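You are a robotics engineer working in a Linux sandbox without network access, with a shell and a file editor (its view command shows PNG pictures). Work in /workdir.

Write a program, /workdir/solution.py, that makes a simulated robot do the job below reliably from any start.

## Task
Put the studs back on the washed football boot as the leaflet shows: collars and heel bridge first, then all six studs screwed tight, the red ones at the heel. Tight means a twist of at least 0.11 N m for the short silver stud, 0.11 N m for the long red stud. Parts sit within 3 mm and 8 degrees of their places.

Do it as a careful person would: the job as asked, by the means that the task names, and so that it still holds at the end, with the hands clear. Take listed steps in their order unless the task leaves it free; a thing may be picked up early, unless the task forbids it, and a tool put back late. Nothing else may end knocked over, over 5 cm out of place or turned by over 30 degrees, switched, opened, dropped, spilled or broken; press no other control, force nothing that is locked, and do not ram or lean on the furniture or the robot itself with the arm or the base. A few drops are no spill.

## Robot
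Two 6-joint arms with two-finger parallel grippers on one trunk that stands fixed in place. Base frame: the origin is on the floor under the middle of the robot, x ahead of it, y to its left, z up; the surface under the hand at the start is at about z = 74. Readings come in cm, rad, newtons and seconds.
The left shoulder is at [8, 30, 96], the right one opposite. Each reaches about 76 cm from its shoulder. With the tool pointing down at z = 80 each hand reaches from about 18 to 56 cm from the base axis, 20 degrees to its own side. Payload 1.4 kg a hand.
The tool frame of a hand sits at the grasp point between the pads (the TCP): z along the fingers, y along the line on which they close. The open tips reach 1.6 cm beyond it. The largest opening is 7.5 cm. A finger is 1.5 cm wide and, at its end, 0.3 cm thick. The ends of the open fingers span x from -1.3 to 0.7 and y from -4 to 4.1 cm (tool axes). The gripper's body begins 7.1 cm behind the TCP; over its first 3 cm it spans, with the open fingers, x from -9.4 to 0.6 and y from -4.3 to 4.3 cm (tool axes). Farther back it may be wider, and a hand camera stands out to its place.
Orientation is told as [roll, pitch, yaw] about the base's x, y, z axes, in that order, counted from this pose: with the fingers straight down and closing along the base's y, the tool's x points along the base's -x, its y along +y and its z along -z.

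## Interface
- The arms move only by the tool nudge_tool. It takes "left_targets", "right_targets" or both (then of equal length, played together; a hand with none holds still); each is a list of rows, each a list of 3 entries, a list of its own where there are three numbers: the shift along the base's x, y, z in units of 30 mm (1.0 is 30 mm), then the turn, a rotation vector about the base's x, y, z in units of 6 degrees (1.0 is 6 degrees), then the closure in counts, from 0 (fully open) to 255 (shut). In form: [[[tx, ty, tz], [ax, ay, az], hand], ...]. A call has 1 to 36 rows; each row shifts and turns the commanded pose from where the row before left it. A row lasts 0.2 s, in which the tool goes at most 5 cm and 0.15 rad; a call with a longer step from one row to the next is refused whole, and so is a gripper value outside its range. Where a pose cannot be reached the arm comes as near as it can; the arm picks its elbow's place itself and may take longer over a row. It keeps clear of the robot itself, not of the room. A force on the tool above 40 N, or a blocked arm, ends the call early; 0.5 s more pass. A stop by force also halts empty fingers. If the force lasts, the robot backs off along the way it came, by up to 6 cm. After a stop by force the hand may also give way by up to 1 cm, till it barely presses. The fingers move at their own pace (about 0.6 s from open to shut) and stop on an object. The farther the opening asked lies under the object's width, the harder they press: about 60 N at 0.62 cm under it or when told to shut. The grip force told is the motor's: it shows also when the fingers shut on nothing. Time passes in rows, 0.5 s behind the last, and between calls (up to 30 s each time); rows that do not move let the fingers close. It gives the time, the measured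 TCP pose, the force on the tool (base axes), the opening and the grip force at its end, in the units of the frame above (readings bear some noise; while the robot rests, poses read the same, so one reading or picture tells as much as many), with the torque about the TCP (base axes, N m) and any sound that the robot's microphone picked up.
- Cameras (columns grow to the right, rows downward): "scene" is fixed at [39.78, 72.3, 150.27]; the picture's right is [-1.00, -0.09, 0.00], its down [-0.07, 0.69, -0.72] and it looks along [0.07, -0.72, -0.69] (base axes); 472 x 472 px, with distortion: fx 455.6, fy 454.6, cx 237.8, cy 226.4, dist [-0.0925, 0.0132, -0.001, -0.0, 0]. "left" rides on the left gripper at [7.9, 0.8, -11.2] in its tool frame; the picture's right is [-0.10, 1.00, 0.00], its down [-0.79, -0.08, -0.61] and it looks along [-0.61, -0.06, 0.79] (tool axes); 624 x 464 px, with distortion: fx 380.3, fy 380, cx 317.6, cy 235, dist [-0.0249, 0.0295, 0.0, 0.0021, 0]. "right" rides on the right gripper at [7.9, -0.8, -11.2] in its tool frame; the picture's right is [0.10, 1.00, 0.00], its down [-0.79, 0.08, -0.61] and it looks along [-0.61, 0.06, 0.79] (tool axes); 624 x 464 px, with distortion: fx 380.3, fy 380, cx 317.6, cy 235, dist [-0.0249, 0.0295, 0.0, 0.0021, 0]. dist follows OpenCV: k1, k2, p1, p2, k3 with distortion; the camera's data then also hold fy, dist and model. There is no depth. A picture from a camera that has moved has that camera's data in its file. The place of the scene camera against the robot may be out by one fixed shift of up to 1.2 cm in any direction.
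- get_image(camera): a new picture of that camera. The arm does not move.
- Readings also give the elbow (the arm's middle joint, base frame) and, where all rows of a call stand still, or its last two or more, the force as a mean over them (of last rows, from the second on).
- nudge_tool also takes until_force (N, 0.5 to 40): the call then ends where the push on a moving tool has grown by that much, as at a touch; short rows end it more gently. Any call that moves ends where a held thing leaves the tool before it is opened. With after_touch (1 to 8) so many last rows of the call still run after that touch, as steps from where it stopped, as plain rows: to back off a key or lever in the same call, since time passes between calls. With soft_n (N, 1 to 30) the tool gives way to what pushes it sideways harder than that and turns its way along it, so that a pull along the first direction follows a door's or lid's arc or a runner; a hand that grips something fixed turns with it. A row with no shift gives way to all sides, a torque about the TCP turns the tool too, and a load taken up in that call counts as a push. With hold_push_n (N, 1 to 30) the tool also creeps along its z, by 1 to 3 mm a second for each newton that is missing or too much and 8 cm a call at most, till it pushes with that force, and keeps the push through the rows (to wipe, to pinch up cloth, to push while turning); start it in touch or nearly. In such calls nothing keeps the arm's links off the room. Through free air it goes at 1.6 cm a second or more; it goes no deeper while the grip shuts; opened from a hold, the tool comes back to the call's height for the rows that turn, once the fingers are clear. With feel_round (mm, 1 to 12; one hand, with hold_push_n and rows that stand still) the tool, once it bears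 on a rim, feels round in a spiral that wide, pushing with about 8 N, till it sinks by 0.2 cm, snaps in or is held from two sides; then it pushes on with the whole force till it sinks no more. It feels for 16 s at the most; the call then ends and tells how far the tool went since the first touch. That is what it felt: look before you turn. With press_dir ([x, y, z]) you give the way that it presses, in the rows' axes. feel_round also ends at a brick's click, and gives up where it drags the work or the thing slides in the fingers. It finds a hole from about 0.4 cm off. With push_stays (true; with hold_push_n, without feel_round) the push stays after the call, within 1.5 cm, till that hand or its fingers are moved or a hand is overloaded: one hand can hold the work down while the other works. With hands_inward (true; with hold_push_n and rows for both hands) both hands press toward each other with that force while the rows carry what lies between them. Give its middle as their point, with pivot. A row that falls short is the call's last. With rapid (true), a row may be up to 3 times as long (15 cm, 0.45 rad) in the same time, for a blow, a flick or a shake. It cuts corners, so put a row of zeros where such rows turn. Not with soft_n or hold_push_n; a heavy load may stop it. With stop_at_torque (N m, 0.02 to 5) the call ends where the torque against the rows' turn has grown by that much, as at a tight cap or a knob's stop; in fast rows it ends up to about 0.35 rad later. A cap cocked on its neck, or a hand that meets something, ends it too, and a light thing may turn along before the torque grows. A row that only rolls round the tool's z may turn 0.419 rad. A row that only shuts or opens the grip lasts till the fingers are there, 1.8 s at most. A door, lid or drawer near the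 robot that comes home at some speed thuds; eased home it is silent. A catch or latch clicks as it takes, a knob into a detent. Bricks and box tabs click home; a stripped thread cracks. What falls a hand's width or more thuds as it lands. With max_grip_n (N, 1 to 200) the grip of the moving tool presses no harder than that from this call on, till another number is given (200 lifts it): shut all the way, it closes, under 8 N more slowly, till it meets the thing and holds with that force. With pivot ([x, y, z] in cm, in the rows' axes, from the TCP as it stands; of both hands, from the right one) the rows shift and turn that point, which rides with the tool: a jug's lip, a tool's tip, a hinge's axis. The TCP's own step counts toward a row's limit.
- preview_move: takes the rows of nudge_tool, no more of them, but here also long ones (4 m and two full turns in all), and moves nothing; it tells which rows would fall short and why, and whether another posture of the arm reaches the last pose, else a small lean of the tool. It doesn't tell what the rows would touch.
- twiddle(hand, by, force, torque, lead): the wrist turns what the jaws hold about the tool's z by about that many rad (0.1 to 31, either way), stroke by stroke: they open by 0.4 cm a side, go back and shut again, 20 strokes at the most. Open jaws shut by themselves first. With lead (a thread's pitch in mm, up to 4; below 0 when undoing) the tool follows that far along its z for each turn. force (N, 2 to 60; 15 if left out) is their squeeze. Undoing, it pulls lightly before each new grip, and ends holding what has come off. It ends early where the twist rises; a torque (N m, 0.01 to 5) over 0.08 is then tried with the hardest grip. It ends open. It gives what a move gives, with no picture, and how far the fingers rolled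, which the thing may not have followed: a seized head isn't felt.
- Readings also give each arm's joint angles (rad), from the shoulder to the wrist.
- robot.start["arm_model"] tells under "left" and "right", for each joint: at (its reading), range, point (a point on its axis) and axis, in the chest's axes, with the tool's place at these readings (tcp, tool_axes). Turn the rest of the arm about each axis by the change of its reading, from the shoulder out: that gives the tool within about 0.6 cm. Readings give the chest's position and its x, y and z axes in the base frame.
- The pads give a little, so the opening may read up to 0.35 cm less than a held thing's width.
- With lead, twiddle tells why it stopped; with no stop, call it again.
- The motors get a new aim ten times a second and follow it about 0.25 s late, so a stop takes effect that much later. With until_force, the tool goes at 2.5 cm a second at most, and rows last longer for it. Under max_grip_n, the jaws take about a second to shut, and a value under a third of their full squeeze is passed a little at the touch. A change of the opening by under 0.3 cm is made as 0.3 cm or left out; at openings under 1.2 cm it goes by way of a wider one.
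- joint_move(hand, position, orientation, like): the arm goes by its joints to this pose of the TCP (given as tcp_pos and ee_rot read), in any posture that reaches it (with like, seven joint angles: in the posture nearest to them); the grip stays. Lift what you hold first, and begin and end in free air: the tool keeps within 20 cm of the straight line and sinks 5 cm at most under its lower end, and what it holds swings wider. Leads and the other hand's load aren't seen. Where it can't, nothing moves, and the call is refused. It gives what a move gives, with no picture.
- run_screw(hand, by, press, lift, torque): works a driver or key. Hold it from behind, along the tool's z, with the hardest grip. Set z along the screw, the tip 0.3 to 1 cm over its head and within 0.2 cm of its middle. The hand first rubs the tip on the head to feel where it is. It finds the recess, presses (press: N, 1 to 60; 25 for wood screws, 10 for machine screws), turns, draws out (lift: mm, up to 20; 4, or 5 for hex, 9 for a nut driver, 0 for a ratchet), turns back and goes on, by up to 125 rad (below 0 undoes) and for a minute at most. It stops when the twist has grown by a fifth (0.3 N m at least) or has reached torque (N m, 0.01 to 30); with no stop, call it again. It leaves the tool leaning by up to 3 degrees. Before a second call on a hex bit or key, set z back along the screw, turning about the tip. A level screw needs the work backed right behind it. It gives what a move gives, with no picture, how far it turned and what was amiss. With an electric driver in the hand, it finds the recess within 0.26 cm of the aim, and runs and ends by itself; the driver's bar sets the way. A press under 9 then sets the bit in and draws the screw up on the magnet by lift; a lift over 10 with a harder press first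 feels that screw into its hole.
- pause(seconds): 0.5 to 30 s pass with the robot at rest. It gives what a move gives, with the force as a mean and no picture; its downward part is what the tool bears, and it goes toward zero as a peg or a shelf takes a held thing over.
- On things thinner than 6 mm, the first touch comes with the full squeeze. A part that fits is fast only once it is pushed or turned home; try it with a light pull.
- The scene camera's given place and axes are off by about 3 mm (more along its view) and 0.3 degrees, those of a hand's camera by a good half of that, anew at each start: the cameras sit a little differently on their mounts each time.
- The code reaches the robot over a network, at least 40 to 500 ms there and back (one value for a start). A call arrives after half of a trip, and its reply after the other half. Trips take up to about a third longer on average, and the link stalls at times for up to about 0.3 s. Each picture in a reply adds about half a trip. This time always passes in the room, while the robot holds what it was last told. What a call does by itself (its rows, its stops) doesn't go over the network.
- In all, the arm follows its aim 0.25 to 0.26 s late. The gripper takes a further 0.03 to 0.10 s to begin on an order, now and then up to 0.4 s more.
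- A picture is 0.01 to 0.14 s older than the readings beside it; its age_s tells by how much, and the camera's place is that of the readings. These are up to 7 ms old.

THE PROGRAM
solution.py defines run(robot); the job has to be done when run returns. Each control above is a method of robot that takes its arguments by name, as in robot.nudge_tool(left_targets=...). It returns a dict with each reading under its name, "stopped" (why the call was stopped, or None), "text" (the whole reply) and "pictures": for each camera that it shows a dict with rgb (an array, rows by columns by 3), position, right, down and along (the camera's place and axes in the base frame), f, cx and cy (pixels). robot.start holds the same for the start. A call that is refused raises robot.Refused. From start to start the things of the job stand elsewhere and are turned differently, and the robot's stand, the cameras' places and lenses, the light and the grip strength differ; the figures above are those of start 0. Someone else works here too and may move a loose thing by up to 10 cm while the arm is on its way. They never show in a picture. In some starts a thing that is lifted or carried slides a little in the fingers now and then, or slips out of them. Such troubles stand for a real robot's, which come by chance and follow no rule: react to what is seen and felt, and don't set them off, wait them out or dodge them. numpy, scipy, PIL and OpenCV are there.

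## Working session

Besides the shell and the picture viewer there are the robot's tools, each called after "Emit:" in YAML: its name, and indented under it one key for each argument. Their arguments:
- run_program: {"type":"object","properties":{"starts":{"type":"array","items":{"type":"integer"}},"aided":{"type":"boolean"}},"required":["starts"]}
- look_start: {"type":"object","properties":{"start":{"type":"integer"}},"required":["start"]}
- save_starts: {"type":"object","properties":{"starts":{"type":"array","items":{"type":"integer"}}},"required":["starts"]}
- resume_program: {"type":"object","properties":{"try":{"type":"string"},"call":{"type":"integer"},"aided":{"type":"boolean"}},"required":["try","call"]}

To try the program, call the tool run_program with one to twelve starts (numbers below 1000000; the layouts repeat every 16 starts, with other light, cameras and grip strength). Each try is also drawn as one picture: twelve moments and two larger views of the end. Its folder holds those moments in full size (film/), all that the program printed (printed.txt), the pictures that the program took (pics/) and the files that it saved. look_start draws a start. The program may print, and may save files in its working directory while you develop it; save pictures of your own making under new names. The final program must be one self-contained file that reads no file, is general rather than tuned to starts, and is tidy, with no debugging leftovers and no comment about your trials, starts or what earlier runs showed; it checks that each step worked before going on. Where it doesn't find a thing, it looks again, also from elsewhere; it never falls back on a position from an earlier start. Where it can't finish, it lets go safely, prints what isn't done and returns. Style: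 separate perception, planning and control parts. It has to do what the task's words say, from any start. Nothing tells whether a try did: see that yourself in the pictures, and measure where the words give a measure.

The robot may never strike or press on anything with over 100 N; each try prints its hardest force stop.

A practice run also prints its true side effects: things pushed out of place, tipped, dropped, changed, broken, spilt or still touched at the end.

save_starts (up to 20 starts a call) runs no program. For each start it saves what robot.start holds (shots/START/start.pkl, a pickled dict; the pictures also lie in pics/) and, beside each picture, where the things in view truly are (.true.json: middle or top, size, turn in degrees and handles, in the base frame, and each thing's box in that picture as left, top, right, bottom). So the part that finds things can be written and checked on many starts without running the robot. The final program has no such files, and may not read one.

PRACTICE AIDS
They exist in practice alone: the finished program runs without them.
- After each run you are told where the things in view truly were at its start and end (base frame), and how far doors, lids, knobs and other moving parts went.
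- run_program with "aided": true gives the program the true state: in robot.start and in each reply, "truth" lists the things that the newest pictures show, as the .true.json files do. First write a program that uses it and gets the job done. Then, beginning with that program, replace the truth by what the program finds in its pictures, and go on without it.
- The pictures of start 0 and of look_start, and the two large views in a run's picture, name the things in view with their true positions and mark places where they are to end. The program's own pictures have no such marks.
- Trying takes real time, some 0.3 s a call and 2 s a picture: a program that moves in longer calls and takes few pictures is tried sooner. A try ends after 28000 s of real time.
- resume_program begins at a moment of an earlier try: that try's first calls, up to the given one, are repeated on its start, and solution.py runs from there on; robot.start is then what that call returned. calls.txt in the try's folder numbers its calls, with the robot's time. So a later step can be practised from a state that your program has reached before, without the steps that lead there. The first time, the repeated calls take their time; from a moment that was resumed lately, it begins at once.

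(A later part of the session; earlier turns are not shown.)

```bash
cd /workdir; cat src/e_finding.py src/f_room.py
```

```text
# =============================================================================
# Perception: finding things
# =============================================================================

Patch = namedtuple("Patch", "middle bearing length width window own surround whole")
Sighting = namedtuple("Sighting", "kind place bearing")
SEEN_SIZES = {"collar": ((1.6, 2.8), (0.8, 2.8)), "red stud": ((1.2, 3.2), (0.9, 2.4)),
              "bridge": ((5.0, 7.2), (1.5, 3.0)), "silver stud": ((1.1, 3.4), (0.5, 2.6))}


class TopView:
    """A view redrawn from straight above on one level; clear marks the cells that nothing known hides."""

    def __init__(self, view, centre, half, scale, covers):
        self.scale, self.corner = scale, np.array(centre, float) - [half, half, 0]
        picture, camera, count = view.picture, view.camera.pose, int(2 * half)
        cells = (np.stack(np.meshgrid(np.arange(count), np.arange(count)), axis=-1) + 0.5) * scale - 0.5
        pixels = picture.project(camera, self.place(cells.reshape(-1, 2))).reshape(count, count, 2)
        pixels = cv2.resize(pixels.astype(np.float32), None, fx=scale, fy=scale)
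        self.eye = camera.p
        self.clear = cv2.remap(view.free(covers), pixels, None, cv2.INTER_NEAREST) > 0
        self.rgb = cv2.remap(picture.rgb, pixels, None, cv2.INTER_LINEAR)
        self.grey = self.rgb.mean(axis=2)

    def place(self, cells):
        cells = np.atleast_2d(cells)
        return self.corner + np.c_[(cells + 0.5) / self.scale, np.zeros(len(cells))]

    def cell(self, points):
        return (np.asarray(points)[..., :2] - self.corner[:2]) * self.scale - 0.5

    def blurred(self, image, sigma):
        return cv2.GaussianBlur(np.float32(image), (0, 0), sigma * self.scale)

    def typical(self, image, span):
        return cv2.medianBlur(np.clip(image, 0, 255).astype(np.uint8), int(span * self.scale) | 1).astype(np.float32)


def find_sockets(view):
    """The boot's pose, with the numbers and pixels of the brass sockets that show; None where it doesn't."""
    top = TopView(view, [45, 0, TABLE_Z + SEAT_HEIGHT + BOSS.middle[2]], 64, 5, ())
    red, green, blue = np.moveaxis(top.rgb, 2, 0)
    warmth = np.clip(red - blue - 5, 0, 60) * (top.clear & (red > green) & (green > blue))
    glint = top.blurred(warmth, 0.35) - top.blurred(warmth, 1.0)
    dark = top.typical(top.grey, 3.5) < 0.8 * np.median(view.picture.grey[view.picture.grey > 70])
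    rows, columns = np.nonzero((glint == ndimage.maximum_filter(glint, 9)) & (glint > 2) & dark & top.clear)
    order = np.argsort(-glint[rows, columns])[:24]
    places = top.place(np.c_[columns, rows][order])
    spots, pattern = places[:, 0] + 1j * places[:, 1], SOCKETS[:, 0] + 1j * SOCKETS[:, 1]
    sole = box(np.linspace(-2, 2, 5), np.linspace(-20, 1, 22), (0,))
    plain = np.float32(top.clear & (top.grey < 1.4 * top.typical(top.grey, 3.5) + 5) & dark)
    best, result = 0.0, None
    for (i, j), (a, b) in itertools.product(itertools.permutations(range(len(spots)), 2),
                                            ((0, 5), (1, 4), (0, 3), (1, 2), (2, 5), (3, 4))):
        turn = (spots[j] - spots[i]) / (pattern[b] - pattern[a])
        if not 0.82 < abs(turn) < 1.22:
            continue
        origin = spots[i] - turn * pattern[a]
        gaps = np.abs(origin + turn * pattern[:, None] - spots)
        seen = gaps.min(axis=1) < 0.8
        score = np.sum(1.2 - gaps.min(axis=1)[seen])
        if seen.sum() >= 4 and score > best:
            pose = Pose([origin.real, origin.imag, TABLE_Z + SEAT_HEIGHT], rot_z(np.angle(turn)))
            cells = top.cell(Pose(pose.p, abs(turn) * pose.R).apply(sole))
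            if sample(plain, cells).mean() > 0.9 * max(sample(np.float32(top.clear), cells).mean(), 0.4):
                pixels = view.picture.project(view.camera.pose, places[gaps.argmin(axis=1)[seen]])
                best, result = score, (pose, np.flatnonzero(seen), pixels)
    return result


def find_leaflet(view, near, covers):
    """The pose of the leaflet that stands behind a point, told by its print, and a score up to 1."""
    picture, camera, free = view.picture, view.camera.pose, view.free(covers)
    blur = 0.7 * picture.focal[0] / (np.linalg.norm(camera.p - near) + 20)
    light = cv2.GaussianBlur(picture.grey * free, (0, 0), blur) / (cv2.GaussianBlur(np.float32(free), (0, 0), blur) + 1e-3)

    def poses(guesses):
        return [Pose([*near[:2], TABLE_Z], rot_z(yaw)) @ Pose([behind, aside, 0]) for yaw, behind, aside in guesses]

    def scores(guesses):
        pixels = picture.project(camera, np.vstack([pose.apply(PAGE_POINTS) for pose in poses(guesses)]))
        u, v = np.rint(np.clip(pixels, 0, picture.size - 1)).astype(int).T.reshape(2, len(guesses), -1)
        seen = free[v, u].astype(float)
        count = seen.sum(axis=1, keepdims=True) + 1e-6
        a, b = ((x - np.sum(x * seen, axis=1, keepdims=True) / count) * seen for x in (light[v, u], PAGE_SHADES))
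        likeness = np.sum(a * b, axis=1) / np.sqrt(np.sum(a * a, axis=1) * np.sum(b * b, axis=1) + 1e-6)
        return likeness * np.minimum(count[:, 0] / 170, 1)

    step = np.array([5 * DEG, 2.0, 2.0])
    guesses = box(bearing(near) + step[0] * np.arange(-9, 10), np.arange(6, 31, 2), np.arange(-24, 25, 2))
    for _ in range(4):
        step = step / 2
        best = guesses[np.argsort(-scores(guesses))[:4]]
        guesses = (best[:, None] + box(*[(-1, 0, 1)] * 3) * step).reshape(-1, 3)
    return poses(best)[0], scores(best)[0]


def patches(top, mask, least):
    """Connected patches of a mask: middle, bearing, length, width and the patch's own cells and surround."""
    count, labels, stats, _ = cv2.connectedComponentsWithStats(np.uint8(mask))
    pad = int(1.5 * top.scale)
    for k in range(1, count):
        left, up, wide, high, area = stats[k]
        if area >= least * top.scale**2 and max(wide, high) < 25 * top.scale:
            window = np.s_[max(up - pad, 0):up + high + pad, max(left - pad, 0):left + wide + pad]
            own = ndimage.binary_fill_holes(labels[window] == k)
            rows, columns = np.nonzero(own)
            points = top.place(np.c_[columns + window[1].start, rows + window[0].start])
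            spreads, axes = np.linalg.eigh(np.cov(points[:, :2].T))
            width, length = np.ptp(points[:, :2] @ axes, axis=0) + 1 / top.scale
            away = ndimage.distance_transform_edt(~own) / top.scale
            yield Patch(points.mean(axis=0), bearing(axes[:, 1]), length, width, window, own,
                        (away > 0.6) & (away < 1.4), top.clear[window][away < 0.4].mean())


def find_block(view, near, reach, covers):
    """The pose of the wooden block, where most of it shows."""
    top = TopView(view, [*near[:2], TABLE_Z + BLOCK_HEIGHT * 0.6], reach + 8, 4, covers)
    red, green, blue = np.moveaxis(top.rgb, 2, 0)
    wood = np.uint8(top.clear & (red - blue > 0.25 * (red + 20)) & (red > 1.1 * green))
    wood = cv2.morphologyEx(wood, cv2.MORPH_CLOSE, np.ones((7, 7), np.uint8))
    best = None
    for patch in patches(top, wood, 70):
        _, (a, b), angle = cv2.minAreaRect(cv2.findNonZero(np.uint8(patch.own)))
        length, width = max(a, b) / top.scale, min(a, b) / top.scale
        if 11.5 < length < 17.5 and 7.2 < width < 12 and level_gap(patch.middle, near) < reach:
            best = Pose([*patch.middle[:2], TABLE_Z], rot_z(angle * DEG + (a < b) * np.pi / 2))
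    return best


def stud_at(view, free, hole):
    """What stands in a hole of the block: a kind of stud or "nothing"; None where the view doesn't tell."""
    pixels = view.picture.project(view.camera.pose, hole + lathe((0.25, 0.7), (0.25, 0.9), (0.1, 1.0), sides=6))
    if sample(free, pixels).min() < 1:
        return None
    red, wood = (sample(view.picture.colour(hue)[0], pixels).mean() for hue in ("red", "wood"))
    return "red stud" if red > 0.5 else "nothing" if wood > 0.8 else "silver stud"


def find_parts(view, near, reach, covers):
    """Sightings (kind, place, bearing) of the small parts that lie on the table."""
    top = TopView(view, [*near[:2], TABLE_Z + 0.6], reach + 6, 6, covers)
    if not top.clear.any():
        return []
    red, green, blue = np.moveaxis(top.rgb, 2, 0)
    table = np.median(top.grey[top.clear])
    ground = top.typical(np.where(top.clear, top.grey, table), 7)
    contrast = np.log((top.grey + 10) / (ground + 10)) * top.clear
    colourful = np.ptp(top.rgb, axis=2) > 0.25 * (top.grey + 20)
    bare = top.clear & ~colourful & (np.abs(contrast) < 0.15) & (np.abs(np.log((ground + 1) / table)) < 0.6)
    close = np.ones((5, 5), np.uint8)
    masks = {"collar": (green - blue > 0.3 * (green + 20)) & (green > 0.72 * red),
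             "red stud": red - green > 0.4 * (red + 20),
             "bridge": (contrast > 0.17) & ~colourful,
             "silver stud": (np.abs(contrast) > 0.17) & ~colourful}
    sightings = []
    for kind, mask in masks.items():
        lengths, widths = SEEN_SIZES[kind]
        for patch in patches(top, cv2.morphologyEx(np.uint8(mask & top.clear), cv2.MORPH_CLOSE, close), 0.4):
            smear = 1.2 * level_gap(patch.middle, top.eye) / (top.eye[2] - TABLE_Z)
            fits = lengths[0] < patch.length < lengths[1] + smear and widths[0] < patch.width < widths[1] + smear / 2
            alone = bare[patch.window][patch.surround].sum() / max(top.clear[patch.window][patch.surround].sum(), 1)
            glints = kind != "silver stud" or contrast[patch.window][patch.own].max() > 0.25
            if (fits and glints and patch.whole > (0.7 if kind == "collar" else 0.97) and alone > (0.7 if kind in STUD_FACETS else 0.35)
                    and level_gap(patch.middle, near) < reach and smear < 2.6
                    and all(level_gap(patch.middle, other.place) > (3.2 if other.kind == "bridge" else 1.8) for other in sightings)):
                sightings.append(Sighting(kind, patch.middle * [1, 1, 0] + TABLE_Z * UP, patch.bearing))
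    return sightings


def shade_stud(view, kind, pose, corner, size):
    """A stud as the view would show it in light from above, on a square of pixels."""
    image, camera = np.zeros((size, size), np.float32), view.camera.pose
    eye = pose.local(camera.p)
    for k in (0, 1, 2) if eye[2] > 0 else (2, 1, 0):
        hull = STUD_FACETS[kind][k]
        corners = np.int32(np.rint(8 * (view.picture.project(camera, pose.apply(hull.points)) - corner)))
        front = hull.equations @ [*eye, 1] > 0
        shades = np.maximum(hull.equations[:, :3] @ pose.R[2], 0) + (kind == "red stud" and k > 0)
        for triangle, shade in zip(hull.simplices[front], shades[front]):
            cv2.fillConvexPoly(image, corners[triangle], shade, shift=3)
    return image


def match_stud(view, kind, place, yaws):
    """A stud that lies near a place: its likeness up to 1, the yaw of its head, and the pixel of its hexagon."""
    picture, camera = view.picture, view.camera.pose
    scale = picture.focal[0] / np.linalg.norm(place - camera.p)
    pixel, half, reach = np.rint(picture.project(camera, place)), int(1.8 * scale), int(1.2 * scale)

    def detail(image):
        return cv2.GaussianBlur(image, (0, 0), max(0.04 * scale, 0.5)) - cv2.GaussianBlur(image, (0, 0), 0.14 * scale)

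    light = np.log(picture.grey + 20) + (kind == "red stud") * picture.colour("red")[0]
    window = cv2.getRectSubPix(np.tanh(detail(light) / 0.1) * view.free([]), (2 * (half + reach) + 1,) * 2, tuple(pixel[0]))
    trials = []
    for yaw, roll in itertools.product(yaws, np.arange(0, 60, 15) * DEG):
        shaded = shade_stud(view, kind, resting(kind, place, yaw) @ Pose(R=rot_z(roll)), pixel - half, 2 * half + 1)
        shift, score = peak(cv2.matchTemplate(window, detail(shaded), cv2.TM_CCOEFF_NORMED))
        trials.append((score, yaw, picture.project(camera, place) + shift))
    return max(trials, key=lambda trial: trial[0])

# =============================================================================
# Perception: what stands where
# =============================================================================

class Part(Thing):
    """A collar, bridge or stud; its holder is a hand, the block, the boot, or None on the table."""

    def __init__(self, belief, kind, pose, spread, holder=None):
        super().__init__(belief, pose, spread, SHAPES[kind], holder)
        self.kind, self.tight = kind, False

    def put(self, pose, spread, holder=None):
        super().put(pose, spread, holder)
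        self.parts = (HELD_SHAPES if isinstance(holder, Hand) else SHAPES)[self.kind]

    def rest(self, place, yaw, spread):
        """It lies on the table, at about this place."""
        self.put(resting(self.kind, place, yaw), [spread, spread, 0, 0, 0, 0.15 * (self.kind == "bridge")])

    @property
    def middle(self):
        return self.pose.apply(self.parts[-1][0].middle)


class Room:
    """All that has been found so far."""

    def __init__(self, belief):
        self.belief = belief
        self.platform = Thing(belief, Pose(), np.zeros(6), [(PLATFORM, Pose())])
        self.boot = self.leaflet = self.block = None
        self.leaflet_score, self.parts, self.oriented, self.dismissed = 0.0, [], set(), []

    def things(self):
        return [thing for thing in (self.platform, self.boot, self.leaflet, self.block) if thing] + self.parts

    def held_by(self, holder):
        return [part for part in self.parts if part.holder is holder]

    def loose(self, kind):
        return [part for part in self.parts if part.kind == kind and part.holder in (None, self.block)]

    def fitted(self, kind, socket):
        """The part of this kind that is on a socket of the boot, or None."""
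        return next((part for part in self.held_by(self.boot)
                     if part.kind == kind and level_gap(part.local.p, socket) < 1), None)

    def forget(self, part):
        self.parts = [other for other in self.parts if other is not part]

    def study(self, view):
        """Take in whatever a wide view shows."""
        self.spot_boot(view)
        if self.boot:
            self.spot_leaflet(view)
            self.spot_block(view)
            self.spot_parts(view)

    def spot_boot(self, view):
        """Find the boot by its sockets, or, once a camera has done so, follow their outlines."""
        if view.camera in self.oriented:
            self.fit_boot(view)
            return
        found = find_sockets(view)
        if not found:
            return
        pose, numbers, pixels = found
        boot = self.boot or Thing(self.belief, pose, [5, 5, 0.2, 0, 0, 0.2],
                                  [(BOSS, Pose(socket)) for socket in SOCKETS] + [(BOOT, Pose())])
        prior = self.belief.state
        view.tie(boot, SOCKETS[numbers] + BOSS.middle, pixels)
        if sum(share > 0.5 for share in view.fit(boot)[boot]) < 3:
            self.belief.restore(prior)
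        else:
            self.boot = boot
            self.oriented.add(view.camera)

    def fit_boot(self, view, *others):
        return view.fit(self.boot, *self.held_by(self.boot), *others)

    def spot_leaflet(self, view):
        if self.leaflet_score < 0.9 or view.camera.holder is None:
            pose, score = find_leaflet(view, self.boot.pose.apply(BOOT_MIDDLE), [self.boot])
            if score > np.clip(self.leaflet_score, 0.7, 0.9):
                self.leaflet, self.leaflet_score = Thing(self.belief, pose, np.zeros(6), [(LEAFLET, Pose())]), score

    def spot_block(self, view):
        pose = find_block(view, self.boot.pose.apply(BOOT_MIDDLE), 50, [self.platform, self.boot, self.leaflet])
        if not pose:
            return False
        if not (self.block and level_gap(pose.p, self.block.pose.p) < 2.5 and view.fit(self.block)[self.block]):
            self.parts = [part for part in self.parts if not self.block or part.holder is not self.block]
            self.block = Thing(self.belief, pose, [1, 1, 0, 0, 0, 0.12], [(BLOCK, Pose())])
            if not view.fit(self.block)[self.block]:
                return False
        self.read_holes(view)
        return True

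    def read_holes(self, view):
        """Note which kind of stud stands in each of the block's holes."""
        free = view.free([self.platform, self.boot, self.leaflet])
        for hole in BLOCK_HOLES:
            kind = stud_at(view, free, self.block.pose.apply(hole))
            known = [part for part in self.held_by(self.block) if level_gap(part.local.p, hole) < 1]
            if kind and [part.kind for part in known] != [kind]:
                self.parts = [part for part in self.parts if part not in known]
                if kind in SHAPES:
                    self.parts.append(Part(self.belief, kind, Pose(hole), [0.03] * 3 + [0] * 3, self.block))

    def spot_parts(self, view):
        """Note the parts that lie on the table; gives those that this view shows."""
        covers = [thing for thing in self.things() if thing not in self.held_by(None)]
        seen = []
        for sighting in find_parts(view, self.boot.pose.apply(BOOT_MIDDLE), 56, covers):
            if any(kind == sighting.kind and level_gap(place, sighting.place) < 1.5 for kind, place in self.dismissed):
                continue
            known = [part for part in self.held_by(None) if part.kind == sighting.kind and part not in seen
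                     and level_gap(part.pose.p, sighting.place) < 3.5]
            part = min(known, key=lambda part: level_gap(part.pose.p, sighting.place), default=None)
            if not part:
                part = Part(self.belief, sighting.kind, Pose(), np.zeros(6))
                self.parts.append(part)
            part.rest(sighting.place, sighting.bearing, 0.6)
            seen.append(part)
        return seen

    def refit_held(self, view, part):
        """Follow a part that has slid in the fingers, which it does mostly downward."""
        if view.agreement(part) < 0.5:
            down = part.holder.pose.R[2] * [-1, 0, -1]
            view.fit_widely([part], part.slot, [0.1, 0.02, 0.1, 0.01, 0.06, 0.01], np.r_[0.3 * down, 0, 0, 0])

    def refit(self, view, part, doubt=20 * DEG):
        """Fit a resting part, whose heading may be out by the doubt; tells whether it is there."""
        if part.holder or part.kind not in STUD_FACETS:
            things = [part.holder, *self.held_by(part.holder)] if part.holder else [part]
            return any(view.fit(*things).values()) or view.fit_widely(things, view.camera.holder.drift, 6 * Hand.DRIFT)
        yaws = bearing(part.pose.R[:, 2]) + np.arange(-doubt, doubt, 8 * DEG)
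        score, yaw, pixel = match_stud(view, part.kind, part.pose.apply(HEX_MIDDLE), yaws)
        if score > 0.3:
            part.nominal = part.nominal.turned(rot_z(yaw - bearing(part.pose.R[:, 2])), part.nominal.apply(HEX_MIDDLE))
            view.tie(part, [HEX_MIDDLE], pixel, noise=1.5)
        return score > 0.3
```

```bash
cd /workdir; cat src/g_planning.py src/h_arm.py
```

```text
# =============================================================================
# Planning: grips, viewpoints and routes
# =============================================================================

Grip = namedtuple("Grip", "tool width merit")        # the tool's pose in the frame of the part
Transfer = namedtuple("Transfer", "score arm part grip goal")
TIP_LIFT = 0.25
OPEN_BY = 1.7
HEX_WIDTH = 1.4


def lying(pose):
    return pose.R[2, 2] < 0.5


def on_table(pose):
    return pose.p[2] < TABLE_Z + 1.5


def grips_for(kind, pose, exact):
    """The ways to take a part that rests like this; exact ones leave no doubt how it lies in the fingers."""
    frame, best_tilt, tilts = Pose(), 33, (15, 25, 33, 40, 45, 50, 53)
    if kind == "collar":
        spots = [((0, 0), 0, 2.1, 0.0)]
    elif kind == "bridge":
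        spots = [((-0.2, 0), yaw, 1.2, -0.01 * abs(yaw)) for yaw in ((0,) if exact else (0, -15, 15))]
        if not exact:
            spots += [((-2, 0), yaw, 2.1, -0.1 - 0.005 * abs(yaw)) for yaw in (0, -15, 15, -30, 30)]
            spots += [((0, 0), 90, 6.0, -0.35)]
    elif lying(pose):
        frame = resting(kind, (0, 0), 0).inverse().shifted([-TABLE_Z, 0, 0])
        spots = [((0.12, 0), 0, HEX_WIDTH, -0.2)]
        if exact:
            best_tilt, tilts = -10, (-26, -18, -10, -3)
        else:
            length = np.ptp(np.vstack([hull.points for hull in STUD_FACETS[kind]])[:, 2])
            spots += [((0, 0), 180, HEX_WIDTH, -0.2)]
            spots += [((length / 2 - SHANK_LENGTH - HEX_MIDDLE[2], 0), yaw, length, -0.5) for yaw in (90, -90)]
    else:
        spots = [((0, 0), 0, HEX_WIDTH, 0.0)]
    if not exact:
        tilts += (0, -15, -30)
    return [Grip(frame @ pinch([*spot, TIP_LIFT], yaw * DEG, tilt * DEG), width, merit - 0.004 * abs(tilt - best_tilt))
            for spot, yaw, width, merit in spots for tilt in tilts]


def like_poses(kind, pose):
    """The poses in which a part looks as it does in this one."""
    turns = np.arange(0, 360, 360 if lying(pose) else 180 if kind == "bridge" else 10) * DEG
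    return [Pose(pose.p, pose.R @ rot_z(turn)) for turn in turns]


def load_spheres(part):
    xs = (-2, 0, 2) if part.kind == "bridge" else (0,)
    return np.c_[part.local.apply([[x, 0, 0.3] for x in xs]), np.full(len(xs), 1.2)]


def off_radial(arm, pose):
    """The angle by which the hand is turned from the arm's own direction."""
    return wrap(bearing(pose.R[:, 1]) - np.pi / 2 - bearing(pose.p - arm.model.base))


class Planner:
    """Plans for the room as it is believed to be now; the ignored things are no obstacles."""

    def __init__(self, room, *ignored):
        self.room = room
        things = [thing for thing in room.things() if not isinstance(thing.holder, Hand)]
        self.solids = [solid for thing in things if thing not in ignored for solid in thing.solids()]

    def gaps(self, spheres):
        """Each sphere's distance from the nearest obstacle."""
        flat = spheres.reshape(-1, 4)
        gaps = flat[:, 2] - TABLE_Z
        for shape, pose in self.solids:
            local = pose.local(flat[:, :3])
            near = np.linalg.norm(local - shape.middle, axis=1) < shape.radius + 4 + flat[:, 3]
            if near.any():
                gaps[near] = np.minimum(gaps[near], shape.distance(local[near]))
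        return (gaps - flat[:, 3]).reshape(spheres.shape[:-1])

    def comfort(self, arm, pose, width, room=0.0):
        """1 where the arm takes the pose with ease and keeps clear, below 0 where it can't."""
        if arm.model.ease(arm.model.solve(pose)) < -0.4:
            return -1.0
        q = arm.hand.joints_for(pose)
        ease = arm.model.ease(q)
        if ease <= 0:
            return ease
        spheres = arm.hand.body(q, hand_spheres(width))
        wanted = np.minimum(0.35 + 0.08 * np.linalg.norm(spheres[:, :3] - pose.apply(FINGER_END), axis=1), 2.5)
        return min(1.0, ease, np.min((self.gaps(spheres) - room) / wanted))

    def stance(self, arm, kind, pose, grip):
        """The best of the tool's poses with this grip on a part at this pose, and its score."""
        best = (-1.0, None)
        for tool in sorted((like @ grip.tool for like in like_poses(kind, pose)), key=lambda t: abs(off_radial(arm, t))):
            cost = 0.1 * abs(off_radial(arm, tool))
            if 1 - cost <= best[0]:
                break
            comfort = self.comfort(arm, tool, grip.width + OPEN_BY)
            if comfort > 0 and comfort - cost > best[0]:
                best = (comfort - cost, tool)
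        return best

    def transfer(self, arms, part, start, goal, least=0.0):
        """The best way to bring a part from one pose to another with one grip, or None."""
        best, grips = None, grips_for(part.kind, start, exact=not on_table(goal))
        for arm, grip in itertools.product(arms, sorted(grips, key=lambda grip: -grip.merit)):
            score = 1.0
            for pose in (start, goal):
                if score + grip.merit > (best.score if best else -1) and score > least:
                    score = min(score, self.stance(arm, part.kind, pose, grip)[0])
            if score > least and score + grip.merit > (best.score if best else -1):
                best = Transfer(score + grip.merit, arm, part, grip, goal)
        return best

    def free_spots(self, kind):
        """Poses in which a part can rest on the open table in front of the boot."""
        boot = self.room.boot.pose
        for x, y in itertools.product((-15, -21, -27), (-9, 3, -21, 15)):
            place = boot.apply([x, y, 0])
            if self.gaps(np.array([[*place[:2], TABLE_Z + 9, 0], [*place[:2], TABLE_Z + 5, 0]])).min() > 4.9:
                for yaw in range(0, {"collar": 30, "bridge": 180}.get(kind, 360), 30):
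                    yield resting(kind, place, yaw * DEG)

    def detour(self, arms, part, goal):
        """A first transfer to a spot on the table from which a second one reaches the goal, or None."""
        best = (0.0, None)
        for spot in self.free_spots(part.kind) if part.holder is None else ():
            second = self.transfer(arms, part, spot, goal)
            first = second and second.score + 1 > best[0] and self.transfer(arms, part, part.pose, spot)
            if first and min(first.score, second.score) + 1 > best[0]:
                best = (min(first.score, second.score) + 1, first)
            if best[0] > 1.7:
                break
        return best[1]

    def in_sight(self, eye, point):
        return not any(shape.blocks(pose.local(eye), pose.local([point]), 0.3)[0]
                       for shape, pose in self.solids if shape.radius > 10)

    def viewpoint(self, arm, point, distance, turn=0.0, tilt=15 * DEG):
        """A pose from which the hand's camera sees the point below the fingers, and its score."""
        best = (0.0, None)
        choices = box(np.arange(-80, 81, 20) * DEG, np.arange(0, 51, 10) * DEG, distance * np.array([1, 1.2, 1.5, 2]))
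        costs = np.abs(choices - [turn, tilt, distance]) @ [0.25, 0.3, 0.5 / distance]
        for cost, (yaw, lean, reach) in zip(np.sort(costs), choices[np.argsort(costs)]):
            if 2 - cost <= best[0]:
                break
            R = tool_rotation(bearing(point - arm.model.base) + yaw, lean)
            eye = point - reach * R @ [-0.4, 0, 0.917]
            pose = Pose(eye - R @ arm.mount.p, R)
            comfort = self.comfort(arm, pose, 7.5, room=2.5) if self.in_sight(eye, point) else -1
            if comfort > 0 and 1 + comfort - cost > best[0]:
                best = (1 + comfort - cost, pose)
        return best

    def sweep(self, arm, point, width):
        """The best stroke round an upright axis through a point: score, tilt, first and last yaw."""
        best = (0.0, None, None, None)
        yaws = bearing(point - arm.model.base) + np.arange(-75, 76, 7.5) * DEG
        for tilt in np.array([33, 40, 46, 52, 58]) * DEG:
            comfort = np.array([self.comfort(arm, pinch(point, yaw, tilt), width) for yaw in yaws])
            for steps, gain in ((16, 1.0), (14, 0.9), (8, 0.55), (6, 0.45), (4, 0.1), (2, 0.02)):
                worst = np.lib.stride_tricks.sliding_window_view(comfort, steps + 1).min(axis=1)
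                scores = gain * np.minimum(worst / 0.6, 1) * (1 - 0.01 * np.abs(np.arange(len(worst)) + steps / 2 - 10))
                k = scores.argmax()
                if scores[k] * (1 - 0.1 * tilt) > best[0]:
                    best = (scores[k] * (1 - 0.1 * tilt), tilt, yaws[k + steps], yaws[k])
        return best

    def stopovers(self, arm, q):
        """Postures above, behind and beside a given one, for getting to it or away from it."""
        pose, swing = arm.model.forward(q), rot_z(q[0])
        shifts = [[-back, 0, lift] for lift in (4, 9, 16, 24) for back in (0, 5, 12, 22)]
        shifts += [[-back, aside, lift] for back, lift in ((0, 2), (6, 8)) for aside in (-5, 5)] + [[-6, 0, 1.5]]
        poses = [pose.shifted(swing @ shift) for shift in shifts]
        poses += [Pose(arm.model.base + swing @ [out, 0, 5], tool_rotation(q[0], tilt * DEG)) for out, tilt in ((22, 8), (36, 25))]
        return [q] + [q for q in map(arm.model.solve, poses) if arm.model.ease(q) > 0.3]

    def route(self, arm, goal, spheres):
        """Postures that lead the hand, given as spheres, to a pose; None where there is no clear way."""
        ends = [arm.hand.q, arm.hand.joints_for(goal)]
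        bodies = [arm.hand.body(q, spheres) for q in ends]
        end_gaps = [self.gaps(body) for body in bodies]
        known = {}

        def clear(a, b, margin):
            """Whether a leg keeps the margin, which sets in gradually from the route's ends."""
            key = (a.tobytes(), b.tobytes())
            if key not in known:
                path = np.array([arm.hand.body(q, spheres) for q in np.linspace(a, b, int(length(a, b) / 2.5) + 2)])
                known[key] = self.gaps(path), [np.linalg.norm((path - body)[..., :3], axis=2) for body in bodies]
            gaps, ways = known[key]
            wanted = np.minimum(*[gap - 0.3 + 0.1 * margin * way for gap, way in zip(end_gaps, ways)])
            return np.all(gaps >= np.minimum(wanted, margin))

        def length(a, b):
            return np.linalg.norm((a - b) * [50, 45, 35, 22, 18, 9])

        ways = [(ends[0], a, b, ends[1]) for a, b in itertools.product(*[self.stopovers(arm, q) for q in ends])]
        ways.sort(key=lambda way: sum(length(a, b) + 5 * (a is not b) for a, b in zip(way, way[1:])))
        for margin, way in itertools.product((2.5, 1.6, 0.9), ways):
            if clear(*way[:2], margin) and clear(*way[2:], margin) and clear(*way[1:3], margin):
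                return [b for a, b in zip(way, way[1:]) if a is not b]
        return None

# =============================================================================
# Control: one arm
# =============================================================================

SHUT = 255


class Mishap(Exception):
    """A step did not work."""


class Slip(Mishap):
    """What a hand held has left its fingers."""


def closure_for(width):
    return int(round(np.clip(SHUT * (1 - width / 7.5), 0, SHUT)))


def straight_path(start, end, step=2.5):
    twist = start.twist_to(end)
    count = int(max(np.linalg.norm(twist[:3]) / step, np.linalg.norm(twist[3:]) / 0.145)) + 1
    return [start.twisted(twist * k / count) for k in range(1, count + 1)]


def joint_path(model, q_start, q_end, step=3.5):
    poses = [model.forward(q_start + (q_end - q_start) * k / 12) for k in range(13)]
    twists = np.array([a.twist_to(b) for a, b in zip(poses, poses[1:])])
    count = int(12 * max(np.linalg.norm(twists[:, :3], axis=1).max() / step,
                         np.linalg.norm(twists[:, 3:], axis=1).max() / 0.125)) + 1
    return [model.forward(q_start + (q_end - q_start) * k / count) for k in range(1, count + 1)]


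class Arm:
    """Moves one tool to true poses; aim is the pose that the motors were last told."""

    def __init__(self, rig, side):
        self.rig, self.side, self.model = rig, side, ARMS[side]
        self.hand = Hand(rig.belief, side)
        self.hand.read(rig.robot.start)
        self.aim, self.closure = self.hand.reading, closure_for(self.hand.width)
        self.mount = self.hand.reading.inverse() @ Picture(rig.robot.start["pictures"][side]).told
        self.camera = Thing(rig.belief, self.mount, [0.2] * 3 + [0.002] * 3, holder=self.hand)
        self.gripper = Thing(rig.belief, Pose(), np.zeros(6), holder=self.hand)

    def play(self, aims, **options):
        """One call with aims as rows; gives why it stopped, if it did."""
        rows = []
        for aim in aims:
            step = self.aim.twist_to(aim)
            rows.append([list(step[:3] / 3), list(step[3:] / (6 * DEG)), self.closure])
            self.aim = aim
        reply = self.rig.robot.nudge_tool(**{self.side + "_targets": rows}, **options)
        self.rig.absorb(reply)
        if reply["stopped"] or "out of reach" in reply["text"]:
            self.aim = self.hand.reading
        return reply["stopped"]

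    def send(self, aims, closure=None):
        """Go through aims; where a held thing only shifts in the fingers, grip it again and go on."""
        self.closure = self.closure if closure is None else closure
        aims, shifts = [self.model.attainable(aim) for aim in aims], 0
        while aims:
            aims = [aim for leg in zip([self.aim, *aims], aims) for aim in straight_path(*leg, step=4.5)]
            stop = self.play(aims[:36])
            if stop and "left the tool" in stop and shifts < 5:
                row = int(re.search(r"\d+", stop)[0]) if "row" in stop else len(aims[:36])
                self.play([self.aim])
                aims, shifts = aims[row - 1:], shifts + 1
            elif stop:
                raise Mishap(f"the {self.side} arm stopped: {stop}")
            else:
                aims = aims[36:]
            if self.closure == SHUT and not self.holding:
                raise Slip(f"the {self.side} hand is empty")

    @property
    def holding(self):
        return self.closure == SHUT and self.hand.width > 0.25

    def swing(self, q, closure=None):
        self.send(joint_path(self.model, self.model.solve(self.aim), q), closure)

    def shift(self, shift, step=2.5):
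        self.send(straight_path(self.aim, self.aim.shifted(shift), step))

    def open(self, width):
        self.send([self.aim], closure_for(width))

    def shut(self, force):
        self.closure = SHUT
        if self.play([self.aim], max_grip_n=force):
            self.play([self.aim])
        return self.hand.width

    def trim(self, miss):
        """Move the aim by a twist, and on through the swing joint's play."""
        lever = np.cross(UP, self.hand.pose.p - self.model.base)
        aside = miss[:3] @ lever / np.linalg.norm(lever)
        play = lever * (self.hand.slack + np.sign(aside) * self.hand.PLAY) * (abs(aside) > 0.04)
        self.send(straight_path(self.aim, self.aim.twisted(miss + np.r_[play, 0, 0, 0]), 1.5))

    def settle(self, pose, level=0.1, height=0.15, tries=5):
        """Trim the aim till the tool rests at the pose, in spite of friction and play."""
        for k in range(tries):
            miss = self.hand.pose.twist_to(pose)
            if np.hypot(*miss[:2]) < level and abs(miss[2]) < height:
                break
            self.trim(miss * [1, 1, 1, 0.6, 0.6, 0.6] * (1 if k < 2 else 0.7))

    @property
    def ahead(self):
        return np.cross(self.hand.pose.R[:, 1], UP)

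    @property
    def lag(self):
        """How far the tool stays above its aim; it grows with what the tool presses on."""
        return self.hand.reading.p[2] - self.aim.p[2]

    def lower(self, pose, free, beyond=0.4):
        """Go down toward a pose till the tool bears on something; steer only while more than free above it."""
        sunk = 1.0
        while self.lag < (0.75 if sunk < 0.1 else 1.5) and self.hand.pose.p[2] > pose.p[2] - beyond:
            before = self.hand.pose.p
            steer = 0.7 * (pose.p - before) if before[2] - pose.p[2] > free else -0.08 * self.ahead * (self.lag > 0.3)
            self.trim(np.r_[steer[:2], -0.25, 0, 0, 0])
            sunk = before[2] - self.hand.pose.p[2]

    def wiggle(self, size):
        """Let the aim circle once, so that what bears on a rim may slip in."""
        ahead, turns = self.ahead, np.linspace(0, 3 * np.pi, 13)
        self.send([self.aim.shifted(size * (np.sin(t) * ahead + 0.7 * np.cos(t) * np.cross(UP, ahead))) for t in turns]
                  + [self.aim])

    def relax(self):
        """Take back what the aim presses by."""
        self.shift((self.hand.reading.p - self.aim.p) * 0.7)


class Rig:
    """Both arms and all cameras."""

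    def __init__(self, robot):
        self.robot, self.belief = robot, Belief()
        self.arms = [Arm(self, side) for side in SIDES]
        self.room = Room(self.belief)
        self.scene = Thing(self.belief, Picture(robot.start["pictures"]["scene"]).told, [0.7] * 3 + [0.005] * 3)

    def absorb(self, reply):
        for arm in self.arms:
            arm.hand.read(reply)

    def look(self, arm=None, reply=None):
        """A view from a hand's camera, or from the scene camera."""
        name = arm.side if arm else "scene"
        picture = Picture((reply or self.robot.get_image(camera=name))["pictures"][name])
        if arm:
            arm.hand.move_to(picture.told @ arm.mount.inverse())
            arm.gripper.parts = gripper_parts(arm.hand.width)
        spheres = np.vstack([other.hand.body(other.hand.q, hand_spheres(other.hand.width))
                             for other in self.arms if other is not arm])
        return View(picture, arm.camera if arm else self.scene, self.room, [arm.gripper] if arm else [], spheres)
```

```bash
cd /workdir; cat src/i_skills.py src/j_job.py
```

```text
# =============================================================================
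# Control: going about and looking
# =============================================================================

class Scout:
    """Takes the arms, one at a time, to where they are needed, and looks for things."""

    def __init__(self, rig):
        self.rig, self.room, self.arms = rig, rig.room, rig.arms
        self.working = None

    def ready_arms(self):
        return [arm for arm in self.arms if arm.camera in self.room.oriented]

    def lookout(self, arm, outward, reach=20, height=100, tilt=4):
        """A pose high up and close to the arm's base, turned outward from straight ahead."""
        yaw = np.sign(arm.model.base[1]) * outward * DEG
        return Pose(arm.model.base * [1, 1, 0] + reach * heading(yaw) + height * UP, tool_rotation(yaw, tilt * DEG))

    def travel(self, arm, pose, width=None):
        """Go to a pose by a clear route, with the other arm out of the way."""
        if self.working is not arm:
            self.park()
        self.working = arm
        spheres = np.vstack([hand_spheres(max(arm.hand.width, width or 0))]
                            + [load_spheres(part) for part in self.room.held_by(arm.hand)])
        route = Planner(self.room).route(arm, pose, spheres)
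        if route is None:
            raise Mishap(f"no clear way for the {arm.side} arm")
        for q in route:
            arm.swing(q, closure_for(width) if width and q is route[-1] else None)

    def park(self):
        if self.working:
            self.travel(self.working, self.lookout(self.working, 55))
        self.working = None

    def look_at(self, point, distance, arms=None, **style):
        """A view of a point from whichever hand gets the best one; None where neither does."""
        planner = Planner(self.room)
        choices = [(*planner.viewpoint(arm, point, distance, **style), arm) for arm in arms or self.arms]
        _, pose, arm = max(choices, key=lambda choice: choice[0] + 0.2 * (choice[2] is self.working and choice[0] > 0))
        if pose is None:
            return None
        self.travel(arm, pose, 7.5)
        return self.rig.look(arm)

    def overview(self):
        self.park()
        self.room.study(self.rig.look())

    def get_ready(self):
        """Find the boot, and let each hand learn its errors from it."""
        for arm in self.arms:
            self.rig.look(arm, self.rig.robot.start).fit(arm.gripper)
        self.room.study(self.rig.look(None, self.rig.robot.start))
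        for arm in self.arms:
            arm.shift(9 * UP)
            arm.swing(arm.model.solve(self.lookout(arm, 55)))
        self.overview()
        for arm, outward in itertools.product(self.arms, (-25, 0, -50, 25)):
            if not self.room.boot:
                self.travel(arm, self.lookout(arm, outward, 26, 106, 18))
                self.room.study(self.rig.look(arm))
        if not self.room.boot:
            raise Mishap("the boot is nowhere to be seen")
        for arm in reversed(self.arms):
            for turn, tilt, distance in ((0, 20, 30), (-35, 40, 24), (35, 40, 24)):
                view = self.look_at(self.room.boot.pose.apply(BOOT_MIDDLE), distance, [arm], turn=turn * DEG, tilt=tilt * DEG)
                if view:
                    view.fit(arm.gripper)
                    self.room.spot_boot(view)
                    self.room.spot_leaflet(view)
        if not self.ready_arms():
            raise Mishap("no hand gets a good look at the boot")
        self.search(lambda: self.room.block, self.room.boot.pose.apply([0, -35, 0]))

    def search(self, found, near):
        """Look over the table, outward from a point, till what is wanted has been found; gives that."""
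        self.overview()
        middle = self.room.boot.pose.apply(BOOT_MIDDLE)
        points = [point for point in box((27, 41, 55, 69), np.arange(-63, 64, 18), (TABLE_Z,))
                  if level_gap(point, middle) < 50]
        result = found()
        for point in sorted([near * [1, 1, 0] + TABLE_Z * UP, *points], key=lambda point: level_gap(point, near)):
            view = not result and self.look_at(point, 32)
            if view:
                self.room.study(view)
                result = found()
        return result

    def sight(self, part, arm):
        """Look at where a part should be; tells whether it is still there."""
        place = part.holder.pose.apply([0, 0, BLOCK_HEIGHT + 0.5]) if part.holder else part.middle
        view = self.look_at(place, 27, [arm])
        if not view:
            return True
        self.room.spot_block(view)
        if not part.holder:
            self.room.spot_parts(view)
        if part in self.room.parts and self.room.refit(view, part, np.pi):
            return True
        self.room.forget(part)
        self.room.dismissed.append((part.kind, place))
        return False

    def inspect(self):
        """Look over the sole, and forget the parts that are no longer where they were put."""
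        doubtful = [part for part in self.room.held_by(self.room.boot) if part.parts[0][0].hue]
        for turn in (0, -40, 40):
            if doubtful:
                place = np.mean([part.middle for part in doubtful], axis=0)
                view = self.look_at(place, 26, self.ready_arms(), turn=turn * DEG)
                shares = self.room.fit_boot(view or self.rig.look())
                doubtful = [part for part in doubtful if not shares[part]]
        for part in doubtful:
            self.room.forget(part)


# =============================================================================
# Control: taking, seating and screwing
# =============================================================================

CARRY_FORCE = 35
SCREW_FORCE = 30
SCREW_OPENING = 2.9
SCREW_HEIGHT = 1.25             # of the fingers' ends above the pad
FREE_TURNS, MOST_TURNS = 5, 11  # before a stud can be tight, and after which it must be
STUD_START = 1.5                # of a stud's head above the pad, before it is turned


class Fitter:
    def __init__(self, scout):
        self.scout, self.rig, self.room = scout, scout.rig, scout.room

    def take(self, arm, part, grip):
        tool = Planner(self.room, part).stance(arm, part.kind, part.pose, grip)[1]
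        if tool is None:
            raise Mishap(f"the {part.kind} is out of reach")
        offset = part.pose.inverse() @ tool

        def over(height):
            return (part.pose @ offset).shifted(height * UP)

        self.scout.travel(arm, over(3.5), grip.width + OPEN_BY)
        if not self.room.refit(self.rig.look(arm), part):
            self.room.forget(part)
            raise Mishap(f"the {part.kind} is not where it was")
        arm.settle(over(1.9), 0.3, 0.5)
        arm.settle(over(0.6), 0.25, 0.4)
        self.room.refit(self.rig.look(arm), part, 8 * DEG)
        arm.settle(over(0))
        width = arm.shut(CARRY_FORCE)
        if abs(width - grip.width) > 0.4:
            self.room.forget(part)
            raise Mishap(f"the fingers missed the {part.kind}")
        part.hand_to(arm.hand)
        R = rot_exp(np.cross(part.local.R @ offset.R[:, 1], [0, 1, 0])) @ part.local.R
        centred = Pose(part.local.p * [1, 0, 1] - R @ offset.p * [0, 1, 0], R)
        part.put(centred, [0.05, 0.02, 0.05, 0.01, 0.02, 0.01], arm.hand)
        arm.shift(2.5 * UP, step=0.6)

    def check_hold(self, arm, part):
        """Look where the hand is, whether it still holds a part, and whether that has slid."""
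        if arm.hand.width < 0.8:
            raise Mishap(f"the {part.kind} has slipped out")
        view = self.rig.look(arm)
        self.room.fit_boot(view)
        if part.parts[0][0].hue and view.agreement(part) < 0.35:
            part.loosen([0.3, 0.02, 0.3, 0.02, 0.15, 0.02])
            view.fit(part)

    def bring(self, arm, part, goal, clearance):
        """Hold a part just above its goal, given as a function; gives the tool's pose for a shift from that goal."""
        grip = Grip(part.local.inverse(), arm.hand.width, 0)
        tool = Planner(self.room).stance(arm, part.kind, goal(), grip)[1]
        if tool is None:
            raise Mishap(f"the place for the {part.kind} is out of reach")
        turn = rot_z(bearing((goal().inverse() @ tool @ part.local).R[:, 0]))

        def over(shift):
            return (goal() @ Pose(R=turn)).shifted(shift) @ part.local.inverse()

        self.scout.travel(arm, over((clearance + 3) * UP))
        self.check_hold(arm, part)
        arm.settle(over((clearance + 0.8) * UP), 0.2, 0.3)
        self.check_hold(arm, part)
        return over

    def press_home(self, arm, part, over, clearance):
        """Lower a part onto its goal; where it lands on a rim, wiggle it, and then try beside it."""
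        for forward, left in ((0, 0), (-0.3, 0), (0.3, 0), (0, 0.25), (0, -0.25), (-0.6, 0), (0.6, 0)):
            shift = forward * arm.ahead + left * np.cross(UP, arm.ahead)
            arm.settle(over(shift + (clearance + 0.4) * UP), 0.1, 0.3)
            arm.lower(over(shift), clearance + 0.1)
            if arm.hand.pose.p[2] - over(shift).p[2] > 0.15:
                arm.wiggle(0.4)
                arm.lower(over(shift), 9)
                self.check_hold(arm, part)
            if arm.hand.pose.p[2] - over(shift).p[2] < 0.27:
                return
            arm.relax()
            arm.shift(0.8 * UP)
        raise Mishap(f"the {part.kind} does not go home")

    def let_go(self, arm, part, holder):
        arm.relax()
        part.hand_to(holder)
        arm.open(arm.hand.width + OPEN_BY)
        arm.shift(3 * UP, step=1.0)

    def set_down(self, arm, part, spot):
        over = self.bring(arm, part, lambda: spot, 0.3)
        arm.lower(over(0 * UP), 0.3, beyond=1.0)
        self.let_go(arm, part, None)
        part.rest(part.pose.p, bearing(spot.R[:, 1]) - np.pi / 2, 0.4)

    def free_hand(self, arm):
        """Get a hand empty and into free air; what it still holds is laid on the table."""
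        if not arm.holding:
            for part in self.room.held_by(arm.hand):
                self.room.forget(part)
        elif not self.room.held_by(arm.hand):
            arm.open(arm.hand.width + OPEN_BY)
        arm.send([arm.aim.shifted(3 * UP)], arm.closure if arm.holding else closure_for(max(arm.hand.width, 1.0)))
        for part in self.room.held_by(arm.hand):
            planner, grip = Planner(self.room), Grip(part.local.inverse(), arm.hand.width, 0)
            spots = list(planner.free_spots(part.kind))
            if part.kind in STUD_FACETS:
                spots += [Pose([*spot.p[:2], TABLE_Z + SHANK_LENGTH]) for spot in spots[::12]]
            self.set_down(arm, part, max(spots, key=lambda spot: planner.stance(arm, part.kind, spot, grip)[0]))

    def seat(self, arm, part, place):
        """Put a collar or the bridge on its sockets."""
        boot = self.room.boot
        over = self.bring(arm, part, lambda: boot.pose @ place, 0.5)
        self.press_home(arm, part, over, 0.5)
        self.let_go(arm, part, boot)
        part.put(place, [0.3] * 3 + [0.02] * 3, boot)
        view = part.kind == "bridge" and self.scout.look_at(part.middle, 20, [arm], turn=-40 * DEG, tilt=25 * DEG)
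        shares = self.room.fit_boot(view or self.rig.look(arm))
        miss = part.local.p - place.p
        if not shares[part] or np.linalg.norm(miss) > 0.35:
            self.room.forget(part)
            raise Mishap(f"the {part.kind} does not sit right")
        part.put(place, [0.03, 0.03, 0.02, 0, 0, 0], boot)

    def start_stud(self, arm, part, socket):
        """Set a stud into its socket and give it a first twist."""
        boot = self.room.boot
        place = Pose(socket + STUD_START * UP)
        over = self.bring(arm, part, lambda: boot.pose @ place, 0.6)
        self.press_home(arm, part, over, 0.6)
        arm.relax()
        axis, planner, aims = boot.pose.apply(socket), Planner(self.room), []
        arm.shift(-0.25 * UP)
        for k in range(1, 13):
            turn = rot_z(-5 * k * DEG)
            if planner.comfort(arm, arm.hand.pose.turned(turn, axis), SCREW_OPENING) < 0.2:
                break
            aims.append(arm.aim.turned(turn, axis + arm.hand.reading.p - arm.hand.pose.p))
        arm.send(aims)
        self.let_go(arm, part, boot)
        part.put(place, [0.03, 0.03, 0.2, 0, 0, 0], boot)


class Wrench:
    """Screws a started stud down, stroke by stroke, with the tilted hand swinging round the stud's axis."""

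    def __init__(self, scout, part, socket):
        self.scout, self.rig, self.room, self.part, self.socket = scout, scout.rig, scout.room, part, socket
        planner, point = Planner(self.room, part), self.room.boot.pose.apply(socket) + SCREW_HEIGHT * UP
        choices = [(*planner.sweep(arm, point, SCREW_OPENING), arm) for arm in scout.ready_arms()]
        _, self.tilt, self.first, self.last, self.arm = max(
            choices, key=lambda choice: choice[0] * (1.1 if choice[4] is scout.working else 1))
        if self.tilt is None:
            raise Mishap(f"there is no room to turn the {part.kind}")

    def at(self, yaw, lift=0.0):
        return pinch(self.room.boot.pose.apply(self.socket) + (SCREW_HEIGHT + lift) * UP, yaw, self.tilt)

    def arc(self, end, trim):
        """Swing to a yaw, while the aim's offset from the stud changes evenly to the trim."""
        hand = self.arm.hand
        start = end + wrap(bearing(self.arm.ahead) - end)
        offset = self.arm.aim.p - hand.reading_for(self.at(start)).p
        shares = np.linspace(0, 1, int(abs(end - start) / (7.6 * DEG)) + 2)[1:]
        self.arm.send([hand.reading_for(self.at(start + share * (end - start))).shifted(offset + share * (trim - offset))
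                       for share in shares])

    def look(self):
        self.room.fit_boot(self.rig.look(self.arm))

    def grip(self):
        """Shut the jaws on the head, at another height where they meet the dome or the collar."""
        for lift in (0, -0.1, 0.1, -0.2, 0.2):
            self.arm.settle(self.at(self.first, lift), 0.22, 0.18)
            if 1.2 < self.arm.shut(SCREW_FORCE) < 1.6:
                return
            self.arm.open(SCREW_OPENING)
            self.look()
        self.room.forget(self.part)
        raise Mishap(f"the {self.part.kind} does not stand in its socket")

    def stroke(self, steps):
        """Turn the head; gives how often its corners forced the jaws apart."""
        widths = [self.arm.hand.width]
        with contextlib.suppress(Slip):
            for yaw in np.linspace(self.first, self.last, steps + 1)[1:]:
                self.arc(yaw, -0.15 * UP)
                widths.append(self.arm.hand.width)
        self.arm.open(SCREW_OPENING)
        return len(find_peaks([*widths, 0], height=1.37, prominence=0.085)[0])

    def tighten(self):
        """Go on till the head stays put under the jaws, which takes about twice the twist that is asked."""
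        arm, span = self.arm, self.first - self.last
        self.scout.travel(arm, self.at(self.last, 3.5), SCREW_OPENING)
        self.look()
        self.arc(self.first, 3.5 * UP)
        self.look()
        arm.settle(self.at(self.first, 0.6), 0.2, 0.3)
        rides, trim = 0, -0.2 * UP
        for count in range(int(MOST_TURNS * 2 * np.pi / span)):
            if count % 6 == 0:
                self.look()
            self.grip()
            running = count * span < FREE_TURNS * 2 * np.pi
            rides += self.stroke(1 if running else int(span / (20 * DEG) + 0.5)) * (not running)
            if rides >= 2:
                arm.shift(3 * UP, step=1.0)
                self.part.put(Pose(self.socket + COLLAR_HEIGHT * UP), [0.03, 0.03, 0.05, 0, 0, 0], self.room.boot)
                self.part.tight = True
                return
            self.arc(self.first, trim)
            trim = np.clip(trim + 0.6 * (self.at(self.first).p - arm.hand.pose.p), -0.8, 0.8)
        raise Mishap(f"the {self.part.kind} does not get tight")

# =============================================================================
# The job
# =============================================================================

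Step = namedtuple("Step", "kind socket")
FAR_ROW_FIRST = SOCKETS[[4, 2, 5, 3]]
STAGES = [[Step("collar", socket) for socket in FAR_ROW_FIRST] + [Step("bridge", np.zeros(3))],
          [Step("silver stud", socket) for socket in FAR_ROW_FIRST] + [Step("red stud", socket) for socket in SOCKETS[:2]]]
ATTEMPTS = 4


class Job:
    def __init__(self, robot):
        self.rig = Rig(robot)
        self.room, self.scout = self.rig.room, Scout(self.rig)
        self.fitter = Fitter(self.scout)

    def is_done(self, step):
        part = self.room.boot and self.room.fitted(*step)
        return bool(part) and (part.tight or step.kind not in STUD_FACETS)

    def choose(self, parts, place):
        """The best next transfer of one of these parts toward a place on the boot, or None."""
        arms, goal = self.scout.ready_arms(), self.room.boot.pose @ place
        direct = filter(None, (Planner(self.room, part).transfer(arms, part, part.pose, goal, 0.15) for part in parts))
        detours = filter(None, (Planner(self.room, part).detour(arms, part, goal) for part in parts))
        return (max(direct, key=lambda transfer: transfer.score + 0.1 * (transfer.arm is self.scout.working), default=None)
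                or next(detours, None))

    def fetch(self, kind, place):
        """Get a part into a hand, with a grip that can bring it to its place on the boot."""
        def best():
            return self.choose(self.room.loose(kind), place)

        near = self.room.boot.pose.apply(BOOT_MIDDLE)
        for _ in range(10):
            near = next((part.pose.p for part in self.room.loose(kind)), near)
            transfer = best() or self.scout.search(best, near)
            if not transfer:
                raise Mishap(f"no {kind} is to be seen within reach")
            near = transfer.part.pose.p
            transfer = self.scout.sight(transfer.part, transfer.arm) and self.choose([transfer.part], place)
            if transfer:
                _, arm, part, grip, goal = transfer
                self.fitter.take(arm, part, grip)
                if not on_table(goal):
                    return arm, part
                self.fitter.set_down(arm, part, goal)
        raise Mishap(f"no {kind} could be taken")

    def do(self, step):
        kind, socket = step
        if kind not in STUD_FACETS:
            self.fitter.seat(*self.fetch(kind, Pose(socket)), Pose(socket))
            return
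        if not self.room.fitted(kind, socket):
            self.fitter.start_stud(*self.fetch(kind, Pose(socket + STUD_START * UP)), socket)
        Wrench(self.scout, self.room.fitted(kind, socket), socket).tighten()

    def recover(self):
        self.room.dismissed.clear()
        if self.scout.working:
            self.fitter.free_hand(self.scout.working)
        self.scout.overview()

    def persist(self, action, *details):
        """Try an action till it works, recovering from each mishap; tells whether it did."""
        for attempt in range(ATTEMPTS):
            try:
                if attempt:
                    self.recover()
                action(*details)
                return True
            except Mishap as mishap:
                print(f"Trouble: {mishap}.")
        return False

    def complete(self, stage):
        """Do a stage's steps and look the result over; tells whether all is in place."""
        for _ in range(2):
            if not all(self.is_done(step) or self.persist(self.do, step) for step in stage):
                return False
            self.persist(self.scout.inspect)
            if all(map(self.is_done, stage)):
                return True
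        return False

    def work(self):
        finished = (self.scout.ready_arms() or self.persist(self.scout.get_ready)) and all(map(self.complete, STAGES))
        self.persist(self.scout.park if finished else self.recover)
        left = Counter(step.kind for stage in STAGES for step in stage if not self.is_done(step))
        if left:
            print("Not done:", ", ".join(f"{count} x {kind}" for kind, count in left.items()))
```

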